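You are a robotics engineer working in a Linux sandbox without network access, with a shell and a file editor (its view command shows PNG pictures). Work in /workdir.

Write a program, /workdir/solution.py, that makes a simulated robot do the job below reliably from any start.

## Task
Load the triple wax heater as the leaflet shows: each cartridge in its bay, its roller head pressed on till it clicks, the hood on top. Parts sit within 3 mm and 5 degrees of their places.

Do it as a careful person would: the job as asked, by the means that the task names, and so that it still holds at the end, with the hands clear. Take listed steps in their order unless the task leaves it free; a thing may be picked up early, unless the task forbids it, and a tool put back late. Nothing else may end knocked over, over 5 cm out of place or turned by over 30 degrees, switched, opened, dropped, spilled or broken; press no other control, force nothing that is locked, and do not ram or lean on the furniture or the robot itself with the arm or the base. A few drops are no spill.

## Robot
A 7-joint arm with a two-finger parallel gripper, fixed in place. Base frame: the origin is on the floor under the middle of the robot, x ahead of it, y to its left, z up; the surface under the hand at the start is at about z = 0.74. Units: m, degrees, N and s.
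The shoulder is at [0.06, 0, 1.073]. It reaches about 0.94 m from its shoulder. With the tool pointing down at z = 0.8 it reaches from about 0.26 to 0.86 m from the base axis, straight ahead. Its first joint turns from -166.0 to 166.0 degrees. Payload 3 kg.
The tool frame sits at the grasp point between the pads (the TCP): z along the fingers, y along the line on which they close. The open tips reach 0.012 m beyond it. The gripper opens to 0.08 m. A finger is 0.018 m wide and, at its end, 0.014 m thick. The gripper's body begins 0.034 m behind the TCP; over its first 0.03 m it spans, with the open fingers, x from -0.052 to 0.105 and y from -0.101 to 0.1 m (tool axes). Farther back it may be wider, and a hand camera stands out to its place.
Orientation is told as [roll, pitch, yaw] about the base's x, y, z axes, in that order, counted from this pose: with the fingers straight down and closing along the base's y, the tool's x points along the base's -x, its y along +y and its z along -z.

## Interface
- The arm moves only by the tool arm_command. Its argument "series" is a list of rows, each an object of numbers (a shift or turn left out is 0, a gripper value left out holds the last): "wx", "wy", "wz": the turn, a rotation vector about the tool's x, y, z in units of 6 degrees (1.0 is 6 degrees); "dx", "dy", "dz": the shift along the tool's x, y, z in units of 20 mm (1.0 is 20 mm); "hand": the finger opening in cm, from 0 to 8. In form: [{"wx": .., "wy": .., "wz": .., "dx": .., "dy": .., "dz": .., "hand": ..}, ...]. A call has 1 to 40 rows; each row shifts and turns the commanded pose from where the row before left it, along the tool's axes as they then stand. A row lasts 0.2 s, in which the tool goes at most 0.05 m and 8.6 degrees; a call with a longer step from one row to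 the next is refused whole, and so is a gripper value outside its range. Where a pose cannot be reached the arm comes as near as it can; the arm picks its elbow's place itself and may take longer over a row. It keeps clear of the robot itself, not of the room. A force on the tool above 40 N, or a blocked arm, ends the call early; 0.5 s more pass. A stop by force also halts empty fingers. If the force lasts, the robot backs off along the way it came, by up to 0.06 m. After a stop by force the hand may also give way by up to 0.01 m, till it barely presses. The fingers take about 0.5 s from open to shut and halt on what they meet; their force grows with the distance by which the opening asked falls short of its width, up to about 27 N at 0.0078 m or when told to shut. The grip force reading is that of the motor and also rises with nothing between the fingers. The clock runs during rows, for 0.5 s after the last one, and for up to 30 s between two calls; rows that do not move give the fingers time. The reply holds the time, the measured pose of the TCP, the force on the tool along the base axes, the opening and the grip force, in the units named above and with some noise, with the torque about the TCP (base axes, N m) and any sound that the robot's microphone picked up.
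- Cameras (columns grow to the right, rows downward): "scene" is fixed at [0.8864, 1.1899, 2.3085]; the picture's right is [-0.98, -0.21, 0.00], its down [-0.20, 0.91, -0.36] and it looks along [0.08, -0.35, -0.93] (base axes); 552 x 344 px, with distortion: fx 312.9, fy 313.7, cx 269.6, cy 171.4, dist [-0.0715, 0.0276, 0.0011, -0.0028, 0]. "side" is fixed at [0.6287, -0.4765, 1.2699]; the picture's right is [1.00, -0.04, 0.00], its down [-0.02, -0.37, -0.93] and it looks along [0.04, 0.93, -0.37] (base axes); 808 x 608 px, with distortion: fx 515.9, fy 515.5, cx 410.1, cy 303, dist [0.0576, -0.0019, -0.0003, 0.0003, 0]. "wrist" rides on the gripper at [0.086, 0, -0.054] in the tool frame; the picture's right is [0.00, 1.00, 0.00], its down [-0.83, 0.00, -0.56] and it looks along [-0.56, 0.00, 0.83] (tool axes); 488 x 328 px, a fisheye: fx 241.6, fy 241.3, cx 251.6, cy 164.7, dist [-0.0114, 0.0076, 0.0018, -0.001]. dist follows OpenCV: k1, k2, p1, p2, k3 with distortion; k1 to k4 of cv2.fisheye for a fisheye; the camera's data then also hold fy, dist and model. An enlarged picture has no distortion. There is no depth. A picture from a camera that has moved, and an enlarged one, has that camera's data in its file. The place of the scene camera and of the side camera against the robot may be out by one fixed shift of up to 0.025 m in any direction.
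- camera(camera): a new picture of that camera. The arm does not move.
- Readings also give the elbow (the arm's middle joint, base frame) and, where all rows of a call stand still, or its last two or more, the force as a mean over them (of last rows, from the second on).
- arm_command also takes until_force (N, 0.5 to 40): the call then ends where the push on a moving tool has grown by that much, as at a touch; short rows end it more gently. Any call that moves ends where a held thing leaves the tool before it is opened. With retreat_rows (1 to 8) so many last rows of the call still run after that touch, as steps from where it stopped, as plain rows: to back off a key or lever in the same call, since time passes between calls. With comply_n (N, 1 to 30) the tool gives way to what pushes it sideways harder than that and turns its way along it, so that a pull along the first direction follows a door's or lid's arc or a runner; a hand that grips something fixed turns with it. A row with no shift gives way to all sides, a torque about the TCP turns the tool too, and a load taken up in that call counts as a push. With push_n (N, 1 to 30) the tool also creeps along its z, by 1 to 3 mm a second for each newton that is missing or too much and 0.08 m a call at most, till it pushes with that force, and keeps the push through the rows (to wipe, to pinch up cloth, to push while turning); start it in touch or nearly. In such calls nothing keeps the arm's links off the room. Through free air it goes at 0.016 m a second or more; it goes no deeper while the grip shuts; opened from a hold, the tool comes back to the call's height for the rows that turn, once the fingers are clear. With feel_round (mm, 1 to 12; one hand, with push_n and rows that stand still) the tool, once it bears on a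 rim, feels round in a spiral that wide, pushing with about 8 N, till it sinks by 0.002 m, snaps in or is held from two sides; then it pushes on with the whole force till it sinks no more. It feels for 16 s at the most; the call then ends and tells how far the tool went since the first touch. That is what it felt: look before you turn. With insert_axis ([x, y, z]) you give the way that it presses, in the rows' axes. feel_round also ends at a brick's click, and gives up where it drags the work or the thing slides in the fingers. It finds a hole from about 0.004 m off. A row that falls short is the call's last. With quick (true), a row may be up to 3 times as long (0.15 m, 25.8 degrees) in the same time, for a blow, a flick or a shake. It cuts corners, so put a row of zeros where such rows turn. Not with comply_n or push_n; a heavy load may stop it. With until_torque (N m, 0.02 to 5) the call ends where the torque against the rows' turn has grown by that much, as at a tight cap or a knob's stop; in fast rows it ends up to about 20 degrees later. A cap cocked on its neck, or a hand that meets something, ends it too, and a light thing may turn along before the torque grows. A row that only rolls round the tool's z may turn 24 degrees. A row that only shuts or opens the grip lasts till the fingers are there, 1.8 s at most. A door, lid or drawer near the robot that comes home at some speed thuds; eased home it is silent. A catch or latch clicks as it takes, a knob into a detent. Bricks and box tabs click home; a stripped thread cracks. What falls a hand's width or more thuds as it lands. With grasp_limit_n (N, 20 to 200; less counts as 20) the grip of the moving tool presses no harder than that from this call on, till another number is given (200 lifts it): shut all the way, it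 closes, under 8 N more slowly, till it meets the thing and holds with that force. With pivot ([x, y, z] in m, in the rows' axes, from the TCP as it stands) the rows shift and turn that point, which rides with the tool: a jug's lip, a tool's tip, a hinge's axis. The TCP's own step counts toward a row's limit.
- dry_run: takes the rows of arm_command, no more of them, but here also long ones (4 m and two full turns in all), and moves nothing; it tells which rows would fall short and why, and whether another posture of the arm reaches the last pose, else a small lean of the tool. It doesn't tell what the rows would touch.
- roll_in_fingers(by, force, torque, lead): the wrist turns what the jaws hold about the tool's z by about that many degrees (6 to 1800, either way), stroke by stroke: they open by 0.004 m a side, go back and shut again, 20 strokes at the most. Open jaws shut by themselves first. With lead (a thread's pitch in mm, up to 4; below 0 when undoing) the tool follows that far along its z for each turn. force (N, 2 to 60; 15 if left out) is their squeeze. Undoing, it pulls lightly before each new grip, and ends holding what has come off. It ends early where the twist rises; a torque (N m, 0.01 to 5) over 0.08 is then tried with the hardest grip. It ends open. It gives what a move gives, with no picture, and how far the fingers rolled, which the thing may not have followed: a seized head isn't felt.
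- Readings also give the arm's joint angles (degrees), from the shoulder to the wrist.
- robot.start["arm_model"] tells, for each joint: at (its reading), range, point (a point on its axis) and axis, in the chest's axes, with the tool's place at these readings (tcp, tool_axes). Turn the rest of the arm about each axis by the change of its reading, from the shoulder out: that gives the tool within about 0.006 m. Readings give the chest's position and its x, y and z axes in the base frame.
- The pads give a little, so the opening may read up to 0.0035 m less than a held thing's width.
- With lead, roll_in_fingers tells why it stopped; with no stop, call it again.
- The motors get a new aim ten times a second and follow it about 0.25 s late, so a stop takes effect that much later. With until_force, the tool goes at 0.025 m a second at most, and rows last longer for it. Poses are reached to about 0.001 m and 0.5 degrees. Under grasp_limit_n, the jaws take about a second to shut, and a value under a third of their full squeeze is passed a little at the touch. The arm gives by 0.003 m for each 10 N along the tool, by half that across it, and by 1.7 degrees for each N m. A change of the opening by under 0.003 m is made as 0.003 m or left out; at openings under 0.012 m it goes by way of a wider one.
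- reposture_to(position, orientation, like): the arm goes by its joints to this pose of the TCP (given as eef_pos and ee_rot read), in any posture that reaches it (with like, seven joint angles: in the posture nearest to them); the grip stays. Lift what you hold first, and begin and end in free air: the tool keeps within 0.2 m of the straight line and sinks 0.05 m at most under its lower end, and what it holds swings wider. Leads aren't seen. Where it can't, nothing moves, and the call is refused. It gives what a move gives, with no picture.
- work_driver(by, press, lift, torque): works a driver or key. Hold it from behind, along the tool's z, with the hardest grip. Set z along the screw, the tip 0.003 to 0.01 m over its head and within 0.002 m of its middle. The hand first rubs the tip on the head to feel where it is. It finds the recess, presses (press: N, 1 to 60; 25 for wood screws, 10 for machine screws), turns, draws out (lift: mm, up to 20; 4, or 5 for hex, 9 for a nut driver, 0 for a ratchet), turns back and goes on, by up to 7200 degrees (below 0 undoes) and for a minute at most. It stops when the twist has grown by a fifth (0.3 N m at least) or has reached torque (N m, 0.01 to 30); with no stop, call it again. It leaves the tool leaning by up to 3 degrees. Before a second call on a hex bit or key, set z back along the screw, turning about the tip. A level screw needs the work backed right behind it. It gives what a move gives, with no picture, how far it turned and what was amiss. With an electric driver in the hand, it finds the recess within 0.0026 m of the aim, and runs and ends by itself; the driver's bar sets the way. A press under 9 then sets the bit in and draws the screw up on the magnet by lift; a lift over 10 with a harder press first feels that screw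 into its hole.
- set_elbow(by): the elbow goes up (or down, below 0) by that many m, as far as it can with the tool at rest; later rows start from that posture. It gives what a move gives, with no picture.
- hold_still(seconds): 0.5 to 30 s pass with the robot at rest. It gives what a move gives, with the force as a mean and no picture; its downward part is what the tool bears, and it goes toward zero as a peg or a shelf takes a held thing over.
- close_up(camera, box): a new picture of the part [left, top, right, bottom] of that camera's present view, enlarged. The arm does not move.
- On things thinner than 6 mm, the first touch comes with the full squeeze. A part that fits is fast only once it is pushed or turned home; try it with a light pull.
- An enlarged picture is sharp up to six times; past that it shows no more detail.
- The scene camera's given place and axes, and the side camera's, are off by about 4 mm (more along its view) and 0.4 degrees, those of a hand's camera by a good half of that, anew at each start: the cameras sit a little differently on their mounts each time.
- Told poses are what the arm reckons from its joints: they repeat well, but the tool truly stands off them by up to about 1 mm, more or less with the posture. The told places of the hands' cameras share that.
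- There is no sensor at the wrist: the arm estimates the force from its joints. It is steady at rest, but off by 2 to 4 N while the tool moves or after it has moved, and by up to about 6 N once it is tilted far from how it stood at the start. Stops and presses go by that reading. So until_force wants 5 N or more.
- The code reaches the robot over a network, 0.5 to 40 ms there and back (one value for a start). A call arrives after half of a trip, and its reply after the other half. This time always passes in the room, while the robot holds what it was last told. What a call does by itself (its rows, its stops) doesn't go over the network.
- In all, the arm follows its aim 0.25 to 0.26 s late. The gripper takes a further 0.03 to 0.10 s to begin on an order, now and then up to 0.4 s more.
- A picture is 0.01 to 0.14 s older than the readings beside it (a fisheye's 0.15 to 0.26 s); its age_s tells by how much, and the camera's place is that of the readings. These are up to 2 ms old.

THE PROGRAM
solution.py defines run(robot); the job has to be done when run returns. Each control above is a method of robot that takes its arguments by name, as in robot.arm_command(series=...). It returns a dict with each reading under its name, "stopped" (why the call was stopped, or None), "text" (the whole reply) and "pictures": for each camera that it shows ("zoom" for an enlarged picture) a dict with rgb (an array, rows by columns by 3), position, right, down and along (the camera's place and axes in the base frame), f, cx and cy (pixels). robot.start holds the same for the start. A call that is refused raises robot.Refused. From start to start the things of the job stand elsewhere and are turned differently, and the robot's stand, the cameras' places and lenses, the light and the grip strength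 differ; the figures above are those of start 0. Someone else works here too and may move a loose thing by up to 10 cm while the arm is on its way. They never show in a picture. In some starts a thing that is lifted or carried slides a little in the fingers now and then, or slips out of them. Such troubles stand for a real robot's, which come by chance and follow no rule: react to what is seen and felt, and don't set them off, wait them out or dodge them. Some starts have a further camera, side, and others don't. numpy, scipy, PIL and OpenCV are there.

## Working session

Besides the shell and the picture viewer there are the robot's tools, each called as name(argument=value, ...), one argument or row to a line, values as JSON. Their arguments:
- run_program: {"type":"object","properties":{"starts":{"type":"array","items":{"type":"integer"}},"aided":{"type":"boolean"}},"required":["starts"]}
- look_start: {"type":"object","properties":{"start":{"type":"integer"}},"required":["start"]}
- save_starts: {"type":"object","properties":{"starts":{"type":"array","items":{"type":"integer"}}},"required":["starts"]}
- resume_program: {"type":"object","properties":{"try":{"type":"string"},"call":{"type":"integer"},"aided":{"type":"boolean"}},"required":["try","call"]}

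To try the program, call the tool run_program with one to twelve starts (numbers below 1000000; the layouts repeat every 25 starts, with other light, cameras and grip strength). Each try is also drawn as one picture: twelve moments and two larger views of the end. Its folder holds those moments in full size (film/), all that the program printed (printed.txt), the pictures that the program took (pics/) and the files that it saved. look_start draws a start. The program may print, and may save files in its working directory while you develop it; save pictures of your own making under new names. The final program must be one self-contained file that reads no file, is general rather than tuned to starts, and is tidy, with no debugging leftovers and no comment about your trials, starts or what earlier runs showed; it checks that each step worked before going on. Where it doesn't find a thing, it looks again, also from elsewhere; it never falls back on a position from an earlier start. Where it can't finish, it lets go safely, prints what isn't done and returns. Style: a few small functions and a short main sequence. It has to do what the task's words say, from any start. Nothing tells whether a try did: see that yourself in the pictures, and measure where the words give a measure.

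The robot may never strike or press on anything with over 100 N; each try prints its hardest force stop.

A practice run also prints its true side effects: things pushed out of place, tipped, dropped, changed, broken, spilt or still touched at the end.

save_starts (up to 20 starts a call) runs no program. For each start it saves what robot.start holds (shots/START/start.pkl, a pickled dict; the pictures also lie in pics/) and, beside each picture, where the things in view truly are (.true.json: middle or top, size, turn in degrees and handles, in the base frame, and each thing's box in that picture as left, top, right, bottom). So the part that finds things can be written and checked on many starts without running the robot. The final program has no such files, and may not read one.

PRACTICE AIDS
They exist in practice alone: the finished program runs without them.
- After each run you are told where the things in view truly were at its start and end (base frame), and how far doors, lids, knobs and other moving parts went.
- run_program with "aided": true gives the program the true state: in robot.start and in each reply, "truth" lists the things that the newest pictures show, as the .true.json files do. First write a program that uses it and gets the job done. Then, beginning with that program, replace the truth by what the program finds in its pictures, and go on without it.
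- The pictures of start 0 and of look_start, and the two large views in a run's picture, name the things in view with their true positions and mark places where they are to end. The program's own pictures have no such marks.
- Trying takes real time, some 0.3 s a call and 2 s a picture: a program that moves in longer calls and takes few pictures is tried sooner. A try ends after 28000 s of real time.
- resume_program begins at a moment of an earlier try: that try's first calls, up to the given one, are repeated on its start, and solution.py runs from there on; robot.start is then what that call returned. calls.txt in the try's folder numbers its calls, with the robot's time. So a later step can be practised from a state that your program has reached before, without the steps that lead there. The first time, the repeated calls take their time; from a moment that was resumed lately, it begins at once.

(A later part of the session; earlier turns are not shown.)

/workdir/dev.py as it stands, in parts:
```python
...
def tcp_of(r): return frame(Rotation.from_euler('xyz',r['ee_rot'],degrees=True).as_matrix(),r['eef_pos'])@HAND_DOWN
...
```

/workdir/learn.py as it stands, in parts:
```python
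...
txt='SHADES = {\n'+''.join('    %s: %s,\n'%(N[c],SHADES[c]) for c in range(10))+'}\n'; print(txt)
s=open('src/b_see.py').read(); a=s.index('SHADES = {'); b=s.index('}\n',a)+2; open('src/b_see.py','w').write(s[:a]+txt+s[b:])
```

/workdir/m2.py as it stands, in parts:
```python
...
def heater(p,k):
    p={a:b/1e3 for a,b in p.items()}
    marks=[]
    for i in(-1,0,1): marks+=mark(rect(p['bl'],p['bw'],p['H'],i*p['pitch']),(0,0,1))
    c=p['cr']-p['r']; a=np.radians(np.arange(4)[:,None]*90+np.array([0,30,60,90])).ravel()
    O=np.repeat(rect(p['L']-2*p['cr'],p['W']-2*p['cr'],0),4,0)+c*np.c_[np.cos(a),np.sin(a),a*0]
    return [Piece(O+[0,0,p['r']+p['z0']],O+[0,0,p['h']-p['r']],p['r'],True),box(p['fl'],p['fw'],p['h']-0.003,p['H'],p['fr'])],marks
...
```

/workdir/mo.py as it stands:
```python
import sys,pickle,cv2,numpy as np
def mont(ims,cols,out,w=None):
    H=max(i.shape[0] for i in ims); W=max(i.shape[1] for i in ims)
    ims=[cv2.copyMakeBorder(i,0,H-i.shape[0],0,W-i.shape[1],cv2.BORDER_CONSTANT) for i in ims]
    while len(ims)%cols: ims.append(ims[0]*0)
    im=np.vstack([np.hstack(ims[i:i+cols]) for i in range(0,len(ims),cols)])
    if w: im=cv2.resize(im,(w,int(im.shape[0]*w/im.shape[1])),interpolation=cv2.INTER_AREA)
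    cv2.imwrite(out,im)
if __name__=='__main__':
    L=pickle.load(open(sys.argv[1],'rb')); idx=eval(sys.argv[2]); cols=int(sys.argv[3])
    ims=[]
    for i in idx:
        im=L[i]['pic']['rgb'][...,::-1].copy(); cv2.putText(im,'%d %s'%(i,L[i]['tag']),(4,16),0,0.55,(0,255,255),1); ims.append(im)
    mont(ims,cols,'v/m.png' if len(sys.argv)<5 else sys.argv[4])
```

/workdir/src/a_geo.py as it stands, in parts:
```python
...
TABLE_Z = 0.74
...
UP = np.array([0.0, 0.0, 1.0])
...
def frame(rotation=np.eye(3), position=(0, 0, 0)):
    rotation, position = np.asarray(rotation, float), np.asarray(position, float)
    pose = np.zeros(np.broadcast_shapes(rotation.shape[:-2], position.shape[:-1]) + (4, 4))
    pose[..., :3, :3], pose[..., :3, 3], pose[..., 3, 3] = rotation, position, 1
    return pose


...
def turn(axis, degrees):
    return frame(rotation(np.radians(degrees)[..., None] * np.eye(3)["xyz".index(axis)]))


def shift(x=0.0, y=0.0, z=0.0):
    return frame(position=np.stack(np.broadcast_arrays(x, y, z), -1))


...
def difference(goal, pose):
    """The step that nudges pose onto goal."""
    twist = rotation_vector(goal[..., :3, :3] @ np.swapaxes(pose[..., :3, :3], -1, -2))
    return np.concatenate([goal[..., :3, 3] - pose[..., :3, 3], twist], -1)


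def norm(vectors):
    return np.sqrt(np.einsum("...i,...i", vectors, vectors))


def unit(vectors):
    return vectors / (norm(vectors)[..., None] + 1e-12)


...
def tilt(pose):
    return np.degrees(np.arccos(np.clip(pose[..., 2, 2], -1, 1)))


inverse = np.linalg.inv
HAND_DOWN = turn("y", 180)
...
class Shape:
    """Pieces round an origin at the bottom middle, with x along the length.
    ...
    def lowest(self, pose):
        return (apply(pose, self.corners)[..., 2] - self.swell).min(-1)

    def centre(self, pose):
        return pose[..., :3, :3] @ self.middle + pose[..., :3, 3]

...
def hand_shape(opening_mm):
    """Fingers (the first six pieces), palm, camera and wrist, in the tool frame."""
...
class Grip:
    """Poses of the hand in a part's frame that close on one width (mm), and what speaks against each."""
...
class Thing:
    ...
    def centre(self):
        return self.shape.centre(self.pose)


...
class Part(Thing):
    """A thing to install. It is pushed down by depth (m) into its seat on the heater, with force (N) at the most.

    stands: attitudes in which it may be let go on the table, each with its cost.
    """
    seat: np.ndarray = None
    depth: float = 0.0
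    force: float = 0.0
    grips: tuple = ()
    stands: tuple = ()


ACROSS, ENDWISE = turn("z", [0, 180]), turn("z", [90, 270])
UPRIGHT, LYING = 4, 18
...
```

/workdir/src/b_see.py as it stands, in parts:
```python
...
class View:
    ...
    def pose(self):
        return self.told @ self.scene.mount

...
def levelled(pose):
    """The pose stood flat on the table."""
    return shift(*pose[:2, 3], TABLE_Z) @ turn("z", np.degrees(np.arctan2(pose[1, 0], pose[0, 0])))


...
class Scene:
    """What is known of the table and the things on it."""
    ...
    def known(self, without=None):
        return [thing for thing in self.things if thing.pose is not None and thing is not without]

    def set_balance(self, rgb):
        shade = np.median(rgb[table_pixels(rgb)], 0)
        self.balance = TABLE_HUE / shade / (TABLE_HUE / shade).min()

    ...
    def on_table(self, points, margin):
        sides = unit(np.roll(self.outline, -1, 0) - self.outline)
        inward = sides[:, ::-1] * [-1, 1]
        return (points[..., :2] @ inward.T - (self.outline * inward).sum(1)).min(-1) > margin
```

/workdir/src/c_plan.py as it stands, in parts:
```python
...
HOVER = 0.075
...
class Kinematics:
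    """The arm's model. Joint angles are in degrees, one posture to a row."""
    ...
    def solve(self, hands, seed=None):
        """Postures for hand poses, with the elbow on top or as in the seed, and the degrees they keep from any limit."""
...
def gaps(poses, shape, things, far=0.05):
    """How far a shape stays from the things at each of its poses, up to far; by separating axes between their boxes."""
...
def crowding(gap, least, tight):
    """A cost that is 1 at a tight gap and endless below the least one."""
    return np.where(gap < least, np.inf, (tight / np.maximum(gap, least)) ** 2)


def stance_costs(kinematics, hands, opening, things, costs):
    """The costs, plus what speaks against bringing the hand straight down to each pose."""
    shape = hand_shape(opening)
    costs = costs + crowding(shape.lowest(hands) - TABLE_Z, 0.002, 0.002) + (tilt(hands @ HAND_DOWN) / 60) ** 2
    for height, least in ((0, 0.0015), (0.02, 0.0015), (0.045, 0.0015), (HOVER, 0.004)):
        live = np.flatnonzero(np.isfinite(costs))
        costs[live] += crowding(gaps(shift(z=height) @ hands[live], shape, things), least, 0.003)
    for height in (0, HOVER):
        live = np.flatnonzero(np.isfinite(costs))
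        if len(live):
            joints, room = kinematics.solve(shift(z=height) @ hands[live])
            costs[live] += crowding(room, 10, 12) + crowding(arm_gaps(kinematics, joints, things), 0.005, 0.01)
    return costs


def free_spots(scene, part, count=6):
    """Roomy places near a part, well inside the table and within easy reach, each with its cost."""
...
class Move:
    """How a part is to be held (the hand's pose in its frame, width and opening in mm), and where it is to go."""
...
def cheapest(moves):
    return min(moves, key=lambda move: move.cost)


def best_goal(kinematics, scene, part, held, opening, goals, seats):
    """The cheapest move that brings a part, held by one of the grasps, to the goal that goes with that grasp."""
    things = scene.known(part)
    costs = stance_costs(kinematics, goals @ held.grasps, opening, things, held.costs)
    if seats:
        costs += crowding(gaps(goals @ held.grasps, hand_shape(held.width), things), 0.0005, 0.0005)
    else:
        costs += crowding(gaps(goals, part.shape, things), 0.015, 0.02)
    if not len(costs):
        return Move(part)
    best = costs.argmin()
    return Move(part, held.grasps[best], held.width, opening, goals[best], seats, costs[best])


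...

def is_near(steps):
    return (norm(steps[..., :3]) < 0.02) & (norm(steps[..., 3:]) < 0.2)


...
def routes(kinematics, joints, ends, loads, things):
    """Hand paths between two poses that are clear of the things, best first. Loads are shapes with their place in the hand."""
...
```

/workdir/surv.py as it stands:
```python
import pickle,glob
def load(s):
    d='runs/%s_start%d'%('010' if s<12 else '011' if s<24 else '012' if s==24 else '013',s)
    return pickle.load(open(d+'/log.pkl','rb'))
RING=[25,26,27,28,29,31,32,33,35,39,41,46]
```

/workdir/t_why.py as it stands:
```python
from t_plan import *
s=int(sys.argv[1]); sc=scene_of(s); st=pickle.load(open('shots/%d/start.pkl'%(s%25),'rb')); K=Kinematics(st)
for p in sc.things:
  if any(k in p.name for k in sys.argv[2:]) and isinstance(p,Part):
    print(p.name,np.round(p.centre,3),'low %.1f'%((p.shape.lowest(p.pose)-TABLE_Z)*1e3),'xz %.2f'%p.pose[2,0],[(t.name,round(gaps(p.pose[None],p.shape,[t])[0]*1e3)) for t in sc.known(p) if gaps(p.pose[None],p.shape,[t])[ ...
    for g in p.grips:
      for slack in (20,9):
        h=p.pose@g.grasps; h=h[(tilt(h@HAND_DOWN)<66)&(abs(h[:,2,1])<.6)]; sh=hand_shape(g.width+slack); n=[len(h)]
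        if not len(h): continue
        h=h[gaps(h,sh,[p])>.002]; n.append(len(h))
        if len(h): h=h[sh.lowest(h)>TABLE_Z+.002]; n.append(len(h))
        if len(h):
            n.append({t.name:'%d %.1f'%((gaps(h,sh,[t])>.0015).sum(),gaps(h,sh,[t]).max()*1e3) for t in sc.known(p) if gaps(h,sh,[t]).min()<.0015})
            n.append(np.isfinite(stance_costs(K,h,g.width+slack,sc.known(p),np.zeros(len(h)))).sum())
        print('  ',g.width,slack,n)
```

View /workdir/v/a.png

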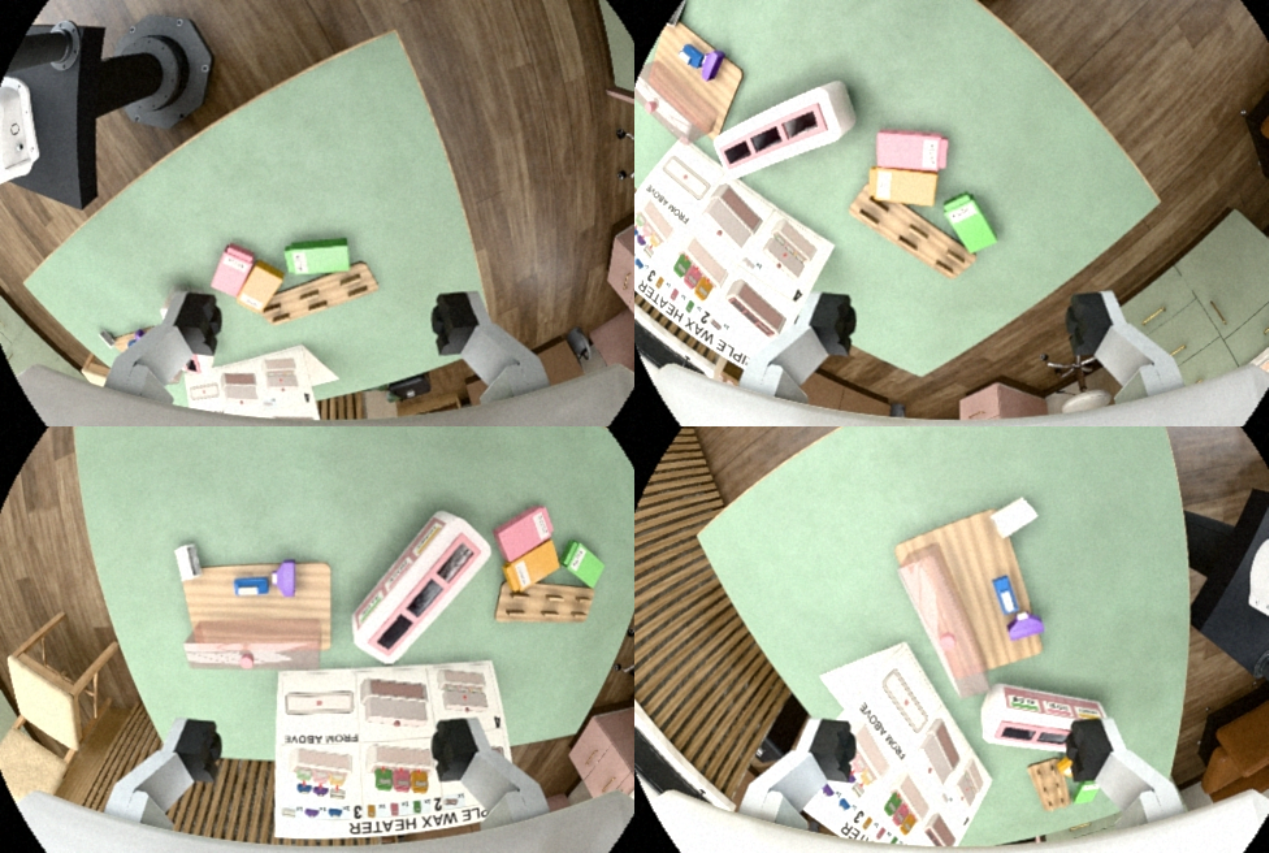

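```bash
cd /workdir && sed -i "s/        print('  ',g.width,slack,n)/        if slack==9: print('  ',g.width,slack,n)/; s/if gaps(h,sh,\[t\]).min()<.0015/if (gaps(h,sh,[t])<.0015).mean()>.4/" t_why.py; python3 t_why.py 29 honey; python3 t_why.py 31 wide medium; python3 t_why.py 32 narrow;  python3 t_why.py 33 wide; python3 t_why.py 39 narrow; python3 t_why.py 27 narrow
```

```text
honey cartridge [0.133 0.631 0.753] low 0.3 xz 0.00 [('heater', 47), ('cartridge board', 17), ('rose cartridge', 46)]
   56 9 [1408, 995, 477, {'heater': '20 8.8'}, np.int64(0)]
medium head [ 0.59  -0.251  0.759] low 7.6 xz -0.03 [('roller board', -4), ('hood', 16), ('narrow head', 7)]
   54 9 [880, 880, 663, {'hood': '168 19.3'}, np.int64(0)]
   35 9 [252, 252, 0]
wide head [ 0.55  -0.386  0.758] low 6.9 xz -0.01 [('roller board', -4)]
   54 9 [880, 880, 657, {'hood': '16 10.2'}, np.int64(1)]
   35 9 [258, 258, 0]
narrow head [0.589 0.286 0.751] low 0.4 xz -0.00 [('roller board', 3), ('medium head', 32)]
   54 9 [880, 880, 508, {'heater': '32 6.5'}, np.int64(0)]
   35 9 [258, 258, 0]
wide head [0.577 0.328 0.759] low 8.2 xz 0.01 [('roller board', -3), ('hood', 14)]
   54 9 [880, 880, 667, {'hood': '0 -20.3'}, np.int64(0)]
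   35 9 [258, 258, 0]
narrow head [0.518 0.35  0.761] low 9.4 xz 0.00 [('heater', 22), ('roller board', 1), ('hood', 39)]
   54 9 [880, 880, 670, {'heater': '7 7.1', 'hood': '87 17.0'}, np.int64(0)]
   35 9 [264, 264, 194, {'heater': '93 26.6', 'roller board': '83 5.9', 'hood': '101 39.0'}, np.int64(2)]
narrow head [ 0.592 -0.056  0.76 ] low 8.3 xz -0.01 [('heater', 36), ('roller board', 0)]
   54 9 [880, 880, 660, {'heater': '376 41.1'}, np.int64(88)]
   35 9 [264, 264, 192, {'heater': '106 25.5', 'roller board': '79 5.6'}, np.int64(9)]
```

```bash
cd /workdir && python3 - <<'E'
c=open('src/c_plan.py').read()
c=c.replace('''    costs = costs + crowding(shape.lowest(hands) - TABLE_Z, 0.002, 0.002) + (tilt(hands @ HAND_DOWN) / 60) ** 2
''','''    costs = costs + crowding(shape.lowest(hands) - TABLE_Z, 0.002, 0.002) + lean_costs(hands)
''')
c=c.replace('''def stance_costs(''','''def lean_costs(hands):
    lean = tilt(hands @ HAND_DOWN)
    return np.where(lean < 72, (lean / 60) ** 2, np.inf)


def stance_costs(''')
old=c[c.index('def best_goal'):c.index('def is_near')]
new='''def best_goal(kinematics, scene, part, held, opening, goals, seats=False):
    """The cheapest move that brings a part, held by one of the grasps, to the goal that goes with that grasp."""
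    costs = stance_costs(kinematics, goals @ held.grasps, opening, scene.known(part), held.costs)
    if not np.isfinite(costs).any():
        return Move(part)
    best = costs.argmin()
    return Move(part, held.grasps[best], held.width, opening, goals[best], seats, costs[best])


def seating(kinematics, scene, part, held, opening):
    """The best move into a part's seat; a hard push wants a nearly upright hand."""
    lean = tilt(held.grasps @ HAND_DOWN)
    chosen = np.flatnonzero(lean < (19 if part.force > 10 else 40)).repeat(2)
    goals, grasps = scene.heater.pose @ part.seat @ ACROSS[np.arange(len(chosen)) % 2], held.grasps[chosen]
    costs = (held.costs + (lean / 20) ** 2)[chosen]
    costs += crowding(gaps(goals @ grasps, hand_shape(held.width), scene.known(part)), 0.0003, 0.0003)
    return best_goal(kinematics, scene, part, Grip(held.width, grasps, costs), opening, goals, True)


def setting_down(kinematics, scene, part, held, opening):
    """The best move onto a free spot of the table. A part that is left lying must be easy to stand up from there."""
    stands, costs = (np.array(column) for column in zip(*part.stands))
    stands = shift(z=-part.shape.lowest(stands)) @ stands
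    hands = stands[:, None] @ held.grasps
    costs = costs[:, None] + held.costs + 9 * abs(hands[..., 2, 1]) + crowding(hand_shape(opening).lowest(hands), 0.0022, 0.002)
    spots, spot_costs = free_spots(scene, part)
    best = np.argsort((costs + lean_costs(hands)).ravel())[:5]
    best, spot, yaw = (index.ravel() for index in np.meshgrid(best, range(len(spots)), np.arange(0, 360, 20)))
    stand, grasp = np.unravel_index(best, costs.shape)
    goals, things = frame(position=spots[spot]) @ turn("z", yaw) @ stands[stand], scene.known(part)
    costs = costs[stand, grasp] + spot_costs[spot] + 0.1 * norm(difference(goals, part.pose)[:, 3:])
    costs += crowding(gaps(goals, part.shape, things), 0.015, 0.02)
    lying = tilt(goals) > 45
    toward_top = turn("z", np.degrees(np.arctan2(goals[lying, 1, 2], goals[lying, 0, 2])) + 180) @ turn("y", -33)
    raising = frame(position=part.shape.centre(goals[lying]) + 0.02 * UP) @ toward_top @ HAND_DOWN
    costs[lying] = stance_costs(kinematics, raising, 80, things, costs[lying])
    return best_goal(kinematics, scene, part, Grip(held.width, held.grasps[grasp], costs), opening, goals)


def placing(kinematics, scene, part, held, opening, due):
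    """The best move for a part that is held by one of the grasps: into its seat if it is due, or else onto the table."""
    move = seating(kinematics, scene, part, held, opening) if due and held.width == part.grips[0].width else Move(part)
    if move.cost > held.costs.min() + UPRIGHT:
        move = cheapest([move, setting_down(kinematics, scene, part, held, opening)])
    return move


def reach_costs(kinematics, scene, part, hands, opening, costs, hand):
    """The costs, plus what speaks against reaching for a part in these ways: travel, crowding and earlier mishaps."""
    away = difference(shift(z=HOVER) @ hands, hand)
    costs = costs + 0.1 * norm(away[:, 3:]) + 0.7 * ~is_near(away)
    costs += sum(5 * is_near(difference(hands, mishap) / 2) for mishap in part.mishaps)
    return stance_costs(kinematics, hands, opening, scene.known(part), costs)


def best_pick(kinematics, scene, part, hand, due):
    """The best way to pick a part up and to bring it nearer to its seat."""
    moves = [Move(part)]
    for option, slack in ((option, slack) for option in part.grips for slack in (20, 9)):
        hands, opening = part.pose @ option.grasps, round(option.width + slack)
        live = np.flatnonzero(np.isfinite(lean_costs(hands)) & (abs(hands[:, 2, 1]) < 0.6))
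        costs = option.costs[live] + crowding(gaps(hands[live], hand_shape(opening), [part]), 0.002, 0.003)
        costs = reach_costs(kinematics, scene, part, hands[live], opening, costs, hand)
        if costs.min(initial=np.inf) < cheapest(moves).cost:
            held = Grip(option.width, option.grasps[live[np.isfinite(costs)]], costs[np.isfinite(costs)])
            moves.append(placing(kinematics, scene, part, held, opening, due))
    return cheapest(moves)


def best_nudge(kinematics, scene, part, hand):
    """The best way to slide a part into the open with shut fingers."""
    heading, yaw, behind, height, length = (index.ravel() for index in np.meshgrid(
        np.arange(0, 360, 15), np.arange(0, 360, 20), np.arange(0.022, 0.085, 0.004), (0.004, 0.013), (0.045, 0.075)))
    ways, things = turn("z", heading)[:, :3, 0], scene.known(part)
    spots = part.centre * [1, 1, 0] - behind[:, None] * ways + np.outer(TABLE_Z + 0.0122 + height, UP)
    hands = frame(position=spots) @ turn("z", yaw) @ HAND_DOWN
    gap = gaps(hands, hand_shape(0), [part])
    live = np.flatnonzero((gap > 0.003) & (gap < 0.007))
    hands, pushes = hands[live], ways[live] * length[live, None]
    goals, askew = frame(position=pushes) @ part.pose, 1 - abs(ways[live] @ part.pose[:3, :3]).max(1)
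    tall = [thing for thing in things if thing not in scene.fixtures[1:]]
    costs = 20 * askew + 50 * height[live] + crowding(gaps(goals, part.shape, tall, 0.1) + 0.02, 0.015, 0.1)
    for share in (0.3, 0.6, 1):
        slid = frame(position=share * pushes)
        costs += 1000 * (-gaps(shift(z=0.002) @ slid @ part.pose, part.shape, things) - 0.001).clip(0)
        costs += crowding(gaps(slid @ hands, hand_shape(0), things), 0.0015, 0.003)
    costs = reach_costs(kinematics, scene, part, hands, 0, costs, hand)
    costs[~scene.on_table(part.shape.centre(goals), 0.07)] = np.inf
    return best_goal(kinematics, scene, part, Grip(0, inverse(part.pose) @ hands, costs), 0, goals)


def next_move(kinematics, scene, due, hand):
    """A move for the first due part that can be taken; else one that makes room, by moving a neighbour or by a nudge."""
    near = [other for other in scene.known() if isinstance(other, Part) and other not in due and not other.moved
            and gaps(other.pose[None], other.shape, due, 0.1)[0] < 0.08]
    near.sort(key=lambda other: other is not scene.hood)
    picks = (best_pick(kinematics, scene, part, hand, part in due) for part in due + near)
    nudges = (best_nudge(kinematics, scene, part, hand) for part in due + near)
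    return next((move for moves in (picks, nudges) for move in moves if np.isfinite(move.cost)), None)


'''
c=c.replace(old,new)
open('src/c_plan.py','w').write(c)
a=open('src/a_geo.py').read()
a=a.replace('''    stands: tuple = ()
''','''    stands: tuple = ()
    moved: bool = False
    mishaps: list = field(default_factory=list)
''')
a=a.replace('''    stands: attitudes in which it may be let go on the table, each with its cost.
''','''    stands: attitudes in which it may be let go on the table, each with its cost. mishaps: poses of the hand that failed.
''')
open('src/a_geo.py','w').write(a)
b=open('src/b_see.py').read()
b=b.replace('''    def set_balance(''','''    def mount_on_heater(self, part):
        """From now on the part counts as a piece of the heater."""
        pieces = self.heater.shape.pieces + [piece.moved(part.seat) for piece in part.shape.pieces]
        self.heater.shape = Shape(pieces, self.heater.shape.colours)
        self.things.remove(part)

    def set_balance(''')
open('src/b_see.py','w').write(b)
E
cat > t_plan.py <<'E'
import os; os.environ['OMP_NUM_THREADS']=os.environ['OPENBLAS_NUM_THREADS']='1'
from dev import *
def scene_of(s):
    F=pickle.load(open('fits/%d.pkl'%s,'rb')); sc=Scene(); sc.outline=F['outline']
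    for t in sc.things: t.pose=F['poses'][t.name]
    return sc
def one(s):
    sc=scene_of(s); st=pickle.load(open('shots/%d/start.pkl'%(s%25),'rb')); K=Kinematics(st); hand=tcp_of(st); out=['== %d'%s]; T0=time.time(); n=0
    for due in (list(sc.cartridges),list(sc.heads),[sc.hood]):
        for k in range(14):
            if not due: break
            m=next_move(K,sc,due,hand); n+=1
            if m is None: out.append('NONE '+str([p.name for p in due])); break
            p=m.part; pick=p.pose@m.grasp; put=m.goal@m.grasp; ends=shift(z=HOVER+p.depth*m.seats*np.array([0,1]))@np.array([pick,put])
            R0=routes(K,K.solve(hand[None])[0],np.array([hand,ends[0]]),[(hand_shape(m.opening),np.eye(4))],sc.known())
            R=routes(K,K.solve(ends[:1])[0],ends,[(hand_shape(m.width),np.eye(4)),(p.shape,inverse(m.grasp))],sc.known(p))
            if not(m.seats and m.cost<4): out.append('%s t%.0f c%.0f w%d l%.0f>%.0f %s%s'%(p.name[:4],tilt(p.pose),m.cost,m.width,tilt(pick@HAND_DOWN),tilt(put@HAND_DOWN),'SEAT' if m.seats else 't%.0f'%tilt(m.goal),'' if R and R0 else ' NOROUTE'))
            hand=ends[1]; p.pose=m.goal; p.moved=True
            if p in due: due.remove(p); due.insert(0,p)
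            if m.seats: sc.mount_on_heater(p); due.remove(p)
            elif tilt(p.pose)<30: p.pose=levelled(p.pose)
            elif 'head' in p.name and m.width:
                q=p.pose@turn('x',10*np.sign(p.pose[2,1])); p.pose=shift(z=TABLE_Z-p.shape.lowest(q))@q
    print(' | '.join(out),'n%d %.0fs'%(n,time.time()-T0),flush=True)
if __name__=='__main__':
    from multiprocessing import Pool
    Pool(2).map(one,eval(sys.argv[1]),1)
E
python3 t_plan.py "[25,26,27,28,29,31,32,33,35,39,41,46]"
```

```text
== 25 | rose t90 c9 w56 l42>48 t0 | aloe t90 c24 w56 l12>12 t90 | aloe t90 c9 w56 l24>66 t0 | wide t111 c23 w54 l6>5 t100 | wide t110 c14 w54 l35>57 t18 | narr t103 c25 w54 l25>26 t100 | narr t110 c14 w54 l35>57 t18 | medi t109 c25 w54 l29>38 t100 | medi t110 c14 w54 l35>57 t18 n16 35s
== 26 | rose t90 c25 w56 l15>15 t90 | rose t90 c10 w56 l30>60 t0 | aloe t90 c9 w56 l39>51 t0 | wide t103 c24 w54 l20>13 t100 | wide t110 c14 w54 l35>57 t18 | narr t120 c25 w54 l31>7 t100 | narr t110 c14 w54 l35>57 t18 | medi t115 c24 w54 l10>17 t100 | medi t110 c14 w54 l35>57 t18 n16 37s
== 28 | rose t90 c8 w25 l57>33 t0 | wide t111 c16 w54 l54>36 t21 | narr t119 c21 w54 l40>54 t27 | medi t110 c17 w54 l29>57 t24 n11 23s
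== 27 | aloe t90 c10 w56 l48>42 t0 | wide t113 c13 w54 l62>36 t15 | narr t90 c25 w54 l12>2 t100 | narr t110 c14 w54 l35>57 t18 | medi t110 c16 w54 l50>36 t24 n12 28s
== 29 | hone t90 c26 w56 l33>33 t90 | hone t90 c9 w56 l21>69 t0 | wide t110 c24 w54 l1>11 t100 | wide t110 c14 w54 l35>57 t18 | narr t107 c26 w54 l28>32 t100 | narr t110 c14 w54 l35>57 t18 | medi t85 c15 w54 l13>57 t15 n14 28s
== 31 | narr t1 c12 w54 l46>42 t3 | hood t0 c7 w20 l0>0 t0 | wide t111 c16 w54 l54>36 t21 | medi t111 c24 w54 l6>17 t100 | medi t110 c14 w54 l35>57 t18 n12 29s
== 32 | wide t131 c23 w54 l6>26 t100 | wide t110 c14 w54 l35>57 t18 | medi t1 c11 w54 l20>21 t0 | hood t0 c7 w20 l0>0 t0 | narr t110 c20 w54 l47>36 t27 n12 28s
== 33 | aloe t90 c10 w56 l18>72 t0 | narr t90 c16 w54 l30>36 t24 | medi t110 c16 w54 l53>36 t21 | hood t0 c7 w20 l0>0 t0 | wide t110 c16 w54 l53>36 t21 n12 27s
== 35 | hone t0 c5 w25 l18>18 SEAT | rose t90 c23 w56 l9>9 t90 | rose t90 c9 w56 l24>66 t0 | aloe t0 c7 w56 l21>21 t0 | wide t90 c19 w54 l27>36 t27 | narr t91 c12 w54 l52>36 t3 | medi t110 c17 w54 l29>57 t24 n13 29s
== 39 | aloe t90 c24 w56 l12>12 t90 | aloe t90 c9 w56 l24>66 t0 | wide t121 c18 w54 l37>57 t27 | medi t1 c10 w54 l9>9 t0 | narr t91 c12 w54 l58>33 t0 n12 28s
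== 41 | hone t90 c26 w56 l18>18 t90 | hone t90 c9 w56 l27>63 t0 | rose t90 c10 w56 l18>72 t0 | narr t85 c14 w54 l31>36 t18 | hood t0 c7 w20 l0>0 t0 | wide t110 c20 w54 l26>57 t27 | medi t110 c15 w54 l35>57 t18 n14 30s
== 46 | aloe t90 c10 w56 l18>72 t0 | hone t87 c10 w0 l0>0 t87 | rose t90 c9 w56 l27>63 t0 | hone t87 c5 w0 l0>0 t87 | hone t87 c9 w0 l0>0 t87 | hone t87 c9 w0 l0>0 t87 | hone t87 c17 w0 l0>0 t87 | NONE ['honey cartridge'] | wide t108 c15 w54 l38>54 t18 | hood t0 c7 w20 l0>0 t0 | narr t91 c12 w54 l28>54 t9 n17 43s
```

```bash
cd /workdir && cat > t_w2.py <<'E'
from t_plan import *
sc=scene_of(46); st=pickle.load(open('shots/21/start.pkl','rb')); K=Kinematics(st); hand=tcp_of(st)
h,r,a=sc.cartridges; a.pose=None
m=best_nudge(K,sc,h,hand); print(m.cost,difference(m.goal,h.pose)[:3],h.centre,h.pose[:3,:3].round(2)); m2=best_nudge(K,sc,r,hand); print(m2.cost,difference(m2.goal,r.pose)[:3])
h.pose=m.goal; r.pose=None; p=h
print([(t.name,round(gaps(p.pose[None],p.shape,[t])[0]*1e3)) for t in sc.known(p)])
g=p.grips[1]; H=p.pose@g.grasps; H=H[(tilt(H@HAND_DOWN)<66)]; sh=hand_shape(65); H=H[gaps(H,sh,[p])>.002]; H=H[sh.lowest(H)>TABLE_Z+.002]; print(len(H),{t.name:(gaps(H,sh,[t])>.0015).sum() for t in sc.known(p)})
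print(best_pick(K,sc,h,hand,True).cost)
E
python3 t_w2.py; cp fits/46.png v/a.png
```

```text
10.460676556069608 [0.075 0.    0.   ] [0.20359568 0.62482297 0.75866077] [[ 0.23 -0.08  0.97]
 [ 0.97 -0.08 -0.24]
 [ 0.1   0.99  0.05]]
29.509306884010137 [ 0.04346666 -0.01164686  0.        ]
[('heater', 50), ('leaflet', 50), ('roller board', 50), ('cartridge board', -1), ('hood', 50), ('medium head', 50), ('narrow head', 50), ('wide head', 50)]
677 {'heater': np.int64(66), 'leaflet': np.int64(677), 'roller board': np.int64(677), 'cartridge board': np.int64(383), 'hood': np.int64(677), 'medium head': np.int64(677), 'narrow head': np.int64(677), 'wide head': np.int64(677)}
inf
```

```bash
cd /workdir && python3 - <<'E'
c=open('src/c_plan.py').read()
old=c[c.index('def best_nudge'):c.index('def is_near')]
new='''def free_share(part, poses, things):
    """For each of its poses, the share of a part's upright grasps that are clear of the things."""
    clear = []
    for option in part.grips[:2]:
        shape, hands = hand_shape(option.width + 14), part.pose @ option.grasps
        for grasp in option.grasps[(tilt(hands @ HAND_DOWN) < 25) & (shape.lowest(hands) > TABLE_Z + 0.002)][::13]:
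            clear.append(gaps(poses @ grasp, shape, things, 0.005) > 0.004)
    return np.sum(clear, 0) / max(len(clear), 1)


def best_nudge(kinematics, scene, part, hand):
    """The best way to slide a part into the open with shut fingers."""
    pushes = np.vstack([turn("z", np.arange(0, 360, 15))[:, :3, 0] * length for length in (0.04, 0.07, 0.1)])
    goals, things = frame(position=pushes) @ part.pose, scene.known(part)
    askew = 1 - abs(unit(pushes) @ part.pose[:3, :3]).max(1)
    costs = 10 * askew + 20 * norm(pushes) - 8 * np.sqrt(free_share(part, goals, things))
    costs[~scene.on_table(part.shape.centre(goals), 0.07)] = np.inf
    for share in (0.25, 0.5, 0.75, 1):
        raised = frame(position=share * pushes + 0.003 * UP) @ part.pose
        costs += 3 * (gaps(raised, part.shape, things) <= 0)
    push, yaw, behind, height = (index.ravel() for index in np.meshgrid(
        np.argsort(costs)[:20], np.arange(0, 360, 20), np.arange(0.022, 0.085, 0.004), (0.004, 0.013)))
    spots = part.centre * [1, 1, 0] - behind[:, None] * unit(pushes[push]) + np.outer(TABLE_Z + 0.0122 + height, UP)
    hands = frame(position=spots) @ turn("z", yaw) @ HAND_DOWN
    live = abs(gaps(hands, hand_shape(0), [part]) - 0.005) < 0.002
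    hands, push, costs = hands[live], push[live], (costs[push] + 50 * height)[live]
    for share in (0.25, 0.5, 0.75):
        costs += crowding(gaps(frame(position=share * pushes[push]) @ hands, hand_shape(0), things), 0.0015, 0.002)
    costs = reach_costs(kinematics, scene, part, hands, 0, costs, hand)
    return best_goal(kinematics, scene, part, Grip(0, inverse(part.pose) @ hands, costs), 0, goals[push])


def next_move(kinematics, scene, due, hand):
    """A move for the first due part that can be taken; else one that makes room, by moving a neighbour or by a nudge."""
    near = [other for other in scene.known() if isinstance(other, Part) and other not in due and not other.moved
            and gaps(other.pose[None], other.shape, due, 0.1)[0] < 0.08]
    for part in due + sorted(near, key=lambda other: other is not scene.hood):
        move = best_pick(kinematics, scene, part, hand, part in due)
        if np.isfinite(move.cost):
            return move
    return cheapest(best_nudge(kinematics, scene, part, hand) for part in due)


'''
c=c.replace(old,new)
open('src/c_plan.py','w').write(c)
E
sed -i 's/if m is None: out/if m.goal is None: out/' t_plan.py; python3 t_plan.py "[46]"
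sed -n 1,400p runs/009_start7/printed.txt | tail -42 | cut -c1-220
```

```text
== 46 | aloe t90 c10 w56 l18>72 t0 | hone t87 c-0 w0 l0>0 t87 | hone t87 c9 w56 l27>60 t0 | rose t90 c9 w56 l27>63 t0 | wide t108 c15 w54 l38>54 t18 | hood t0 c7 w20 l0>0 t0 | narr t91 c12 w54 l28>54 t9 n14 38s
   T triple wax heater [0.448, 0.448, 0.782] -40.0 0
   T clear hood [0.449, 0.446, 0.89] -40.0 2
hand 0.08 0.1 [-0.2, -0.2, 0.0]
hand 0.025 45.7 [-0.1, -1.1, -0.4]
 rel [ -0.3   0.7 -42.5] [-0.3, 0.1, -40.1] [-4.6, -4.2, 14.5] None
 rel [ -0.6   0.5 -70.8] [0.1, 0.0, -40.0] [-6.7, -4.7, 24.0] None
 rel [ -0.6   0.5 -70.8] [0.1, 0.0, -40.0] [-0.3, 1.1, 4.8] None
hand 0.0499 0.2 [0.3, -0.2, 1.6]
   T triple wax heater [0.448, 0.448, 0.782] -40.0 0
   T aloe wax cartridge [0.499, 0.406, 0.809] -40.0 0
hand 0.0234 45.1 [0.3, -0.6, -0.4]
pic 10 held 0.9
== head 1 0 0
 rel [ 1.   0.2 -2.5] [0.1, 0.1, -39.8] [-1.6, -1.3, 5.7] None
== head 2 0 0
 rel [ 1.4  0.  -2. ] [0.1, 0.3, -39.7] [-2.6, -0.8, 5.5] None
== head 0 1 0
 rel [ 1.1  0.4 -2.2] [-0.1, -0.4, -39.8] [-0.2, -3.2, 5.7] None
== head 0 2 0
 rel [-0.3  2.5  0.2] [0.0, -0.2, -39.7] [-0.6, -0.8, 9.0] None
== head 0 0 2
 rel [ 0.3 -0.2 -0.9] [0.1, -0.2, -38.2] [-1.0, -0.9, 9.3] None
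== head 0 0 0
pic 11 over neck 0.6
 rel [0.1 0.2 0.2] [0.0, 0.4, -39.8] [0.1, 0.2, 0.2] None
 rel [ 0.6  0.1 -0.2] [-0.1, 0.3, -39.8] [0.6, -2.0, 2.5] None
 rel [ 0.3  0.1 -1.4] [0.0, 0.3, -39.8] [-0.2, -1.8, 4.3] None
 rel [ 0.2  0.2 -2.4] [0.0, 0.3, -39.8] [-0.5, -2.5, 7.0] None
 rel [ 0.5  0.2 -3.9] [0.0, 0.3, -39.8] [-1.6, -3.7, 8.2] None
 rel [ 0.5  0.2 -4.4] [0.0, 0.3, -39.8] [-1.9, -4.2, 9.5] None
 rel [ 0.4  0.  -5. ] [0.0, 0.3, -39.8] [-2.1, -5.7, 13.3] None
 rel [ 0.4  0.1 -5.5] [0.0, 0.3, -39.8] [-2.9, -6.5, 16.4] None
 rel [ 0.5  0.4 -9.8] [0.0, 0.2, -39.8] [-1.1, -4.4, 12.0] None
    ['heard: snap']
 rel [ 0.5  0.4 -9.8] [0.0, 0.3, -39.9] [-2.8, -5.7, 16.5] None
 rel [ 0.5  0.4 -9.8] [0.0, 0.3, -39.9] [-4.1, -6.7, 20.5] None
 rel [ 0.5  0.4 -9.9] [0.0, 0.3, -39.9] [-5.3, -7.7, 24.6] None
 rel [ 0.4  0.5 -9.9] [0.0, 0.3, -39.9] [-6.3, -8.7, 28.6] None
   T triple wax heater [0.448, 0.448, 0.782] -40.0 0
   T aloe wax cartridge [0.498, 0.406, 0.809] -40.0 0
   T medium roller head [0.498, 0.407, 0.87] -40.0 0
pic 12 pressed 0.6
```

```bash
cd /workdir && df -h . | tail -1 && grep -h -o "stopped[^|]*" runs/00[6-9]*/calls.txt | sort | uniq -c | sort -rn | head -8; head -c 1200 runs/009_start7/calls.txt; ls runs/009_start7 runs/009_start7/pics | head -30; python3 - <<'E'
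import pickle
L=pickle.load(open('/workdir/runs/009_start7/log.pkl','rb'))
print(L[-1]['r']['text'][:1200]); print(L[-1]['r'].keys()); print([(l['tag'],l['pic']['rgb'].shape) for l in L]); print(L[-1]['truth'][:2])
from surv import load
print([(l['pic']['rgb'].shape,round(l['pic']['f'])) for l in load(46)][:8])
E
cat runs/00[678]*/printed.txt | grep -o "\] [a-z][^\[]*" | sort | uniq -c | sort -rn | head
```

```text
/dev/vda        252G  2.8G   79G   4% /
1 2.8 s arm_command
2 3.8 s hold_still
3 3.8 s camera
4 5.7 s arm_command
5 6.7 s hold_still
6 6.7 s camera
7 9.4 s arm_command
8 10.4 s hold_still
9 10.4 s camera
10 12.4 s arm_command
11 13.4 s hold_still
12 13.4 s camera
13 17.2 s arm_command
14 18.2 s hold_still
15 18.3 s close_up
16 20.9 s arm_command
17 21.9 s hold_still
18 21.9 s close_up
19 23.9 s arm_command
20 24.9 s hold_still
21 24.9 s close_up
22 28.0 s arm_command
23 30.0 s arm_command
24 32.4 s arm_command
25 33.5 s arm_command
26 33.5 s camera
27 35.8 s arm_command
28 35.8 s camera
29 37.1 s arm_command
30 37.8 s arm_command
31 39.3 s arm_command
32 40.6 s arm_command
33 40.6 s camera
34 41.7 s arm_command
35 42.4 s arm_command
36 43.1 s arm_command
37 44.6 s arm_command
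38 45.8 s arm_command
39 46.5 s arm_command
40 47.2 s arm_command
41 48.7 s arm_command
42 49.8 s arm_command
43 50.5 s arm_command
44 51.2 s arm_command
45 52.8 s arm_command
46 53.9 s arm_command
47 54.6 s arm_command
48 55.3 s arm_command
49 56.8 s arm_command
50 57.9 s arm_command
51 57.9 s camera
52 59.8 s arm_command
53 61.7 s arm_command
54 62.6 s arm_command
55 64.0 s arm_command
56 68.0 s arm_command
57 70.7 s arm_command
58 71.6 s arm_commruns/009_start7:
calls.txt
film
film.png
log.pkl
pics
printed.txt
solution.py

runs/009_start7/pics:
000_scene.json
000_scene.png
000_side.json
000_side.png
000_wrist.json
000_wrist.png
003_wrist.json
003_wrist.png
007_wrist.json
007_wrist.png
010_wrist.json
010_wrist.png
014_wrist.json
014_wrist.png
018_zoom.json
018_zoom.png
021_zoom.json
021_zoom.png
025_zoom.json
025_zoom.png
clock: 126.7
eef_pos: [0.499, 0.4064, 0.8676]
ee_rot: [0.0, 0.3, -39.9]
force: [-6.3, -8.7, 28.6]
torque: [-0.26, 0.41, 0.15]
grip_width: 0.0234
gripper_force: 45.1
joint angles: [48.0, 25.1, -5.3, 116.7, 4.1, 38.4, 79.8]
elbow: [0.205, 0.1502, 1.3239]
joints allow a turn about the tool's z of: [70.0, -330.0]
chest position: [-0.0006, -0.0006, 1.073]
chest axes: [[1.0, 0.0, 0.0006], [0.0, 1.0, 0.0006], [-0.0006, -0.0006, 1.0]]
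dict_keys(['stopped', 'text', 'clock', 'eef_pos', 'ee_rot', 'force', 'torque', 'grip_width', 'gripper_force', 'joint angles', 'elbow', "joints allow a turn about the tool's z of", 'chest position', 'chest axes', 'truth'])
[('survey 85', (328, 488, 3)), ('survey 50', (328, 488, 3)), ('survey 15', (328, 488, 3)), ('survey -20', (328, 488, 3)), ('hood', (488, 488, 3)), ('hood', (488, 488, 3)), ('hood', (488, 488, 3)), ('hood held', (328, 488, 3)), ('hood over', (328, 488, 3)), ('held', (488, 488, 3)), ('over neck', (488, 488, 3)), ('pressed', (488, 488, 3))]
[{'name': 'triple wax heater', 'centre': [0.448, 0.448, 0.782], 'size': [0.236, 0.08, 0.085], 'yaw': -40.0, 'tilt': 0, 'foot_top_z': [0.74, 0.825]}, {'name': 'honey wax cartridge', 'centre': [0.299, 0.596, 0.794], 'size': [0.056, 0.025, 0.108], 'yaw': -41.0, 'tilt': 0, 'foot_top_z': [0.74, 0.848]}]
[((328, 488, 3), 242), ((488, 488, 3), 726), ((488, 488, 3), 1477), ((488, 488, 3), 1406), ((488, 488, 3), 1468), ((328, 488, 3), 242), ((488, 488, 3), 410), ((488, 488, 3), 1331)]
     70 ] err 
      3 ] stopped in row 7: the force on the tool changed by as much as was asked; the commanded pose now lies on the row's line, as far along as the tool got 
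      2 ] stopped in row 8: the force on the tool changed by as much as was asked; the commanded pose now lies on the row's line, as far along as the tool got 
      2 ] stopped in row 6: the force on the tool changed by as much as was asked; the commanded pose now lies on the row's line, as far along as the tool got 
      1 ] stopped in row 9: the held thing left the tool; the commanded pose is now the measured one 
      1 ] stopped in row 3: the force on the tool changed by as much as was asked; the commanded pose now lies on the row's line, as far along as the tool got 
      1 ] dt 6.7 real 6.2 None fk 
      1 ] dt 5.8 real 7.7 None fk 
      1 ] dt 4.1 real 5.2 None fk 
      1 ] dt 4.1 real 4.7 None fk 
```

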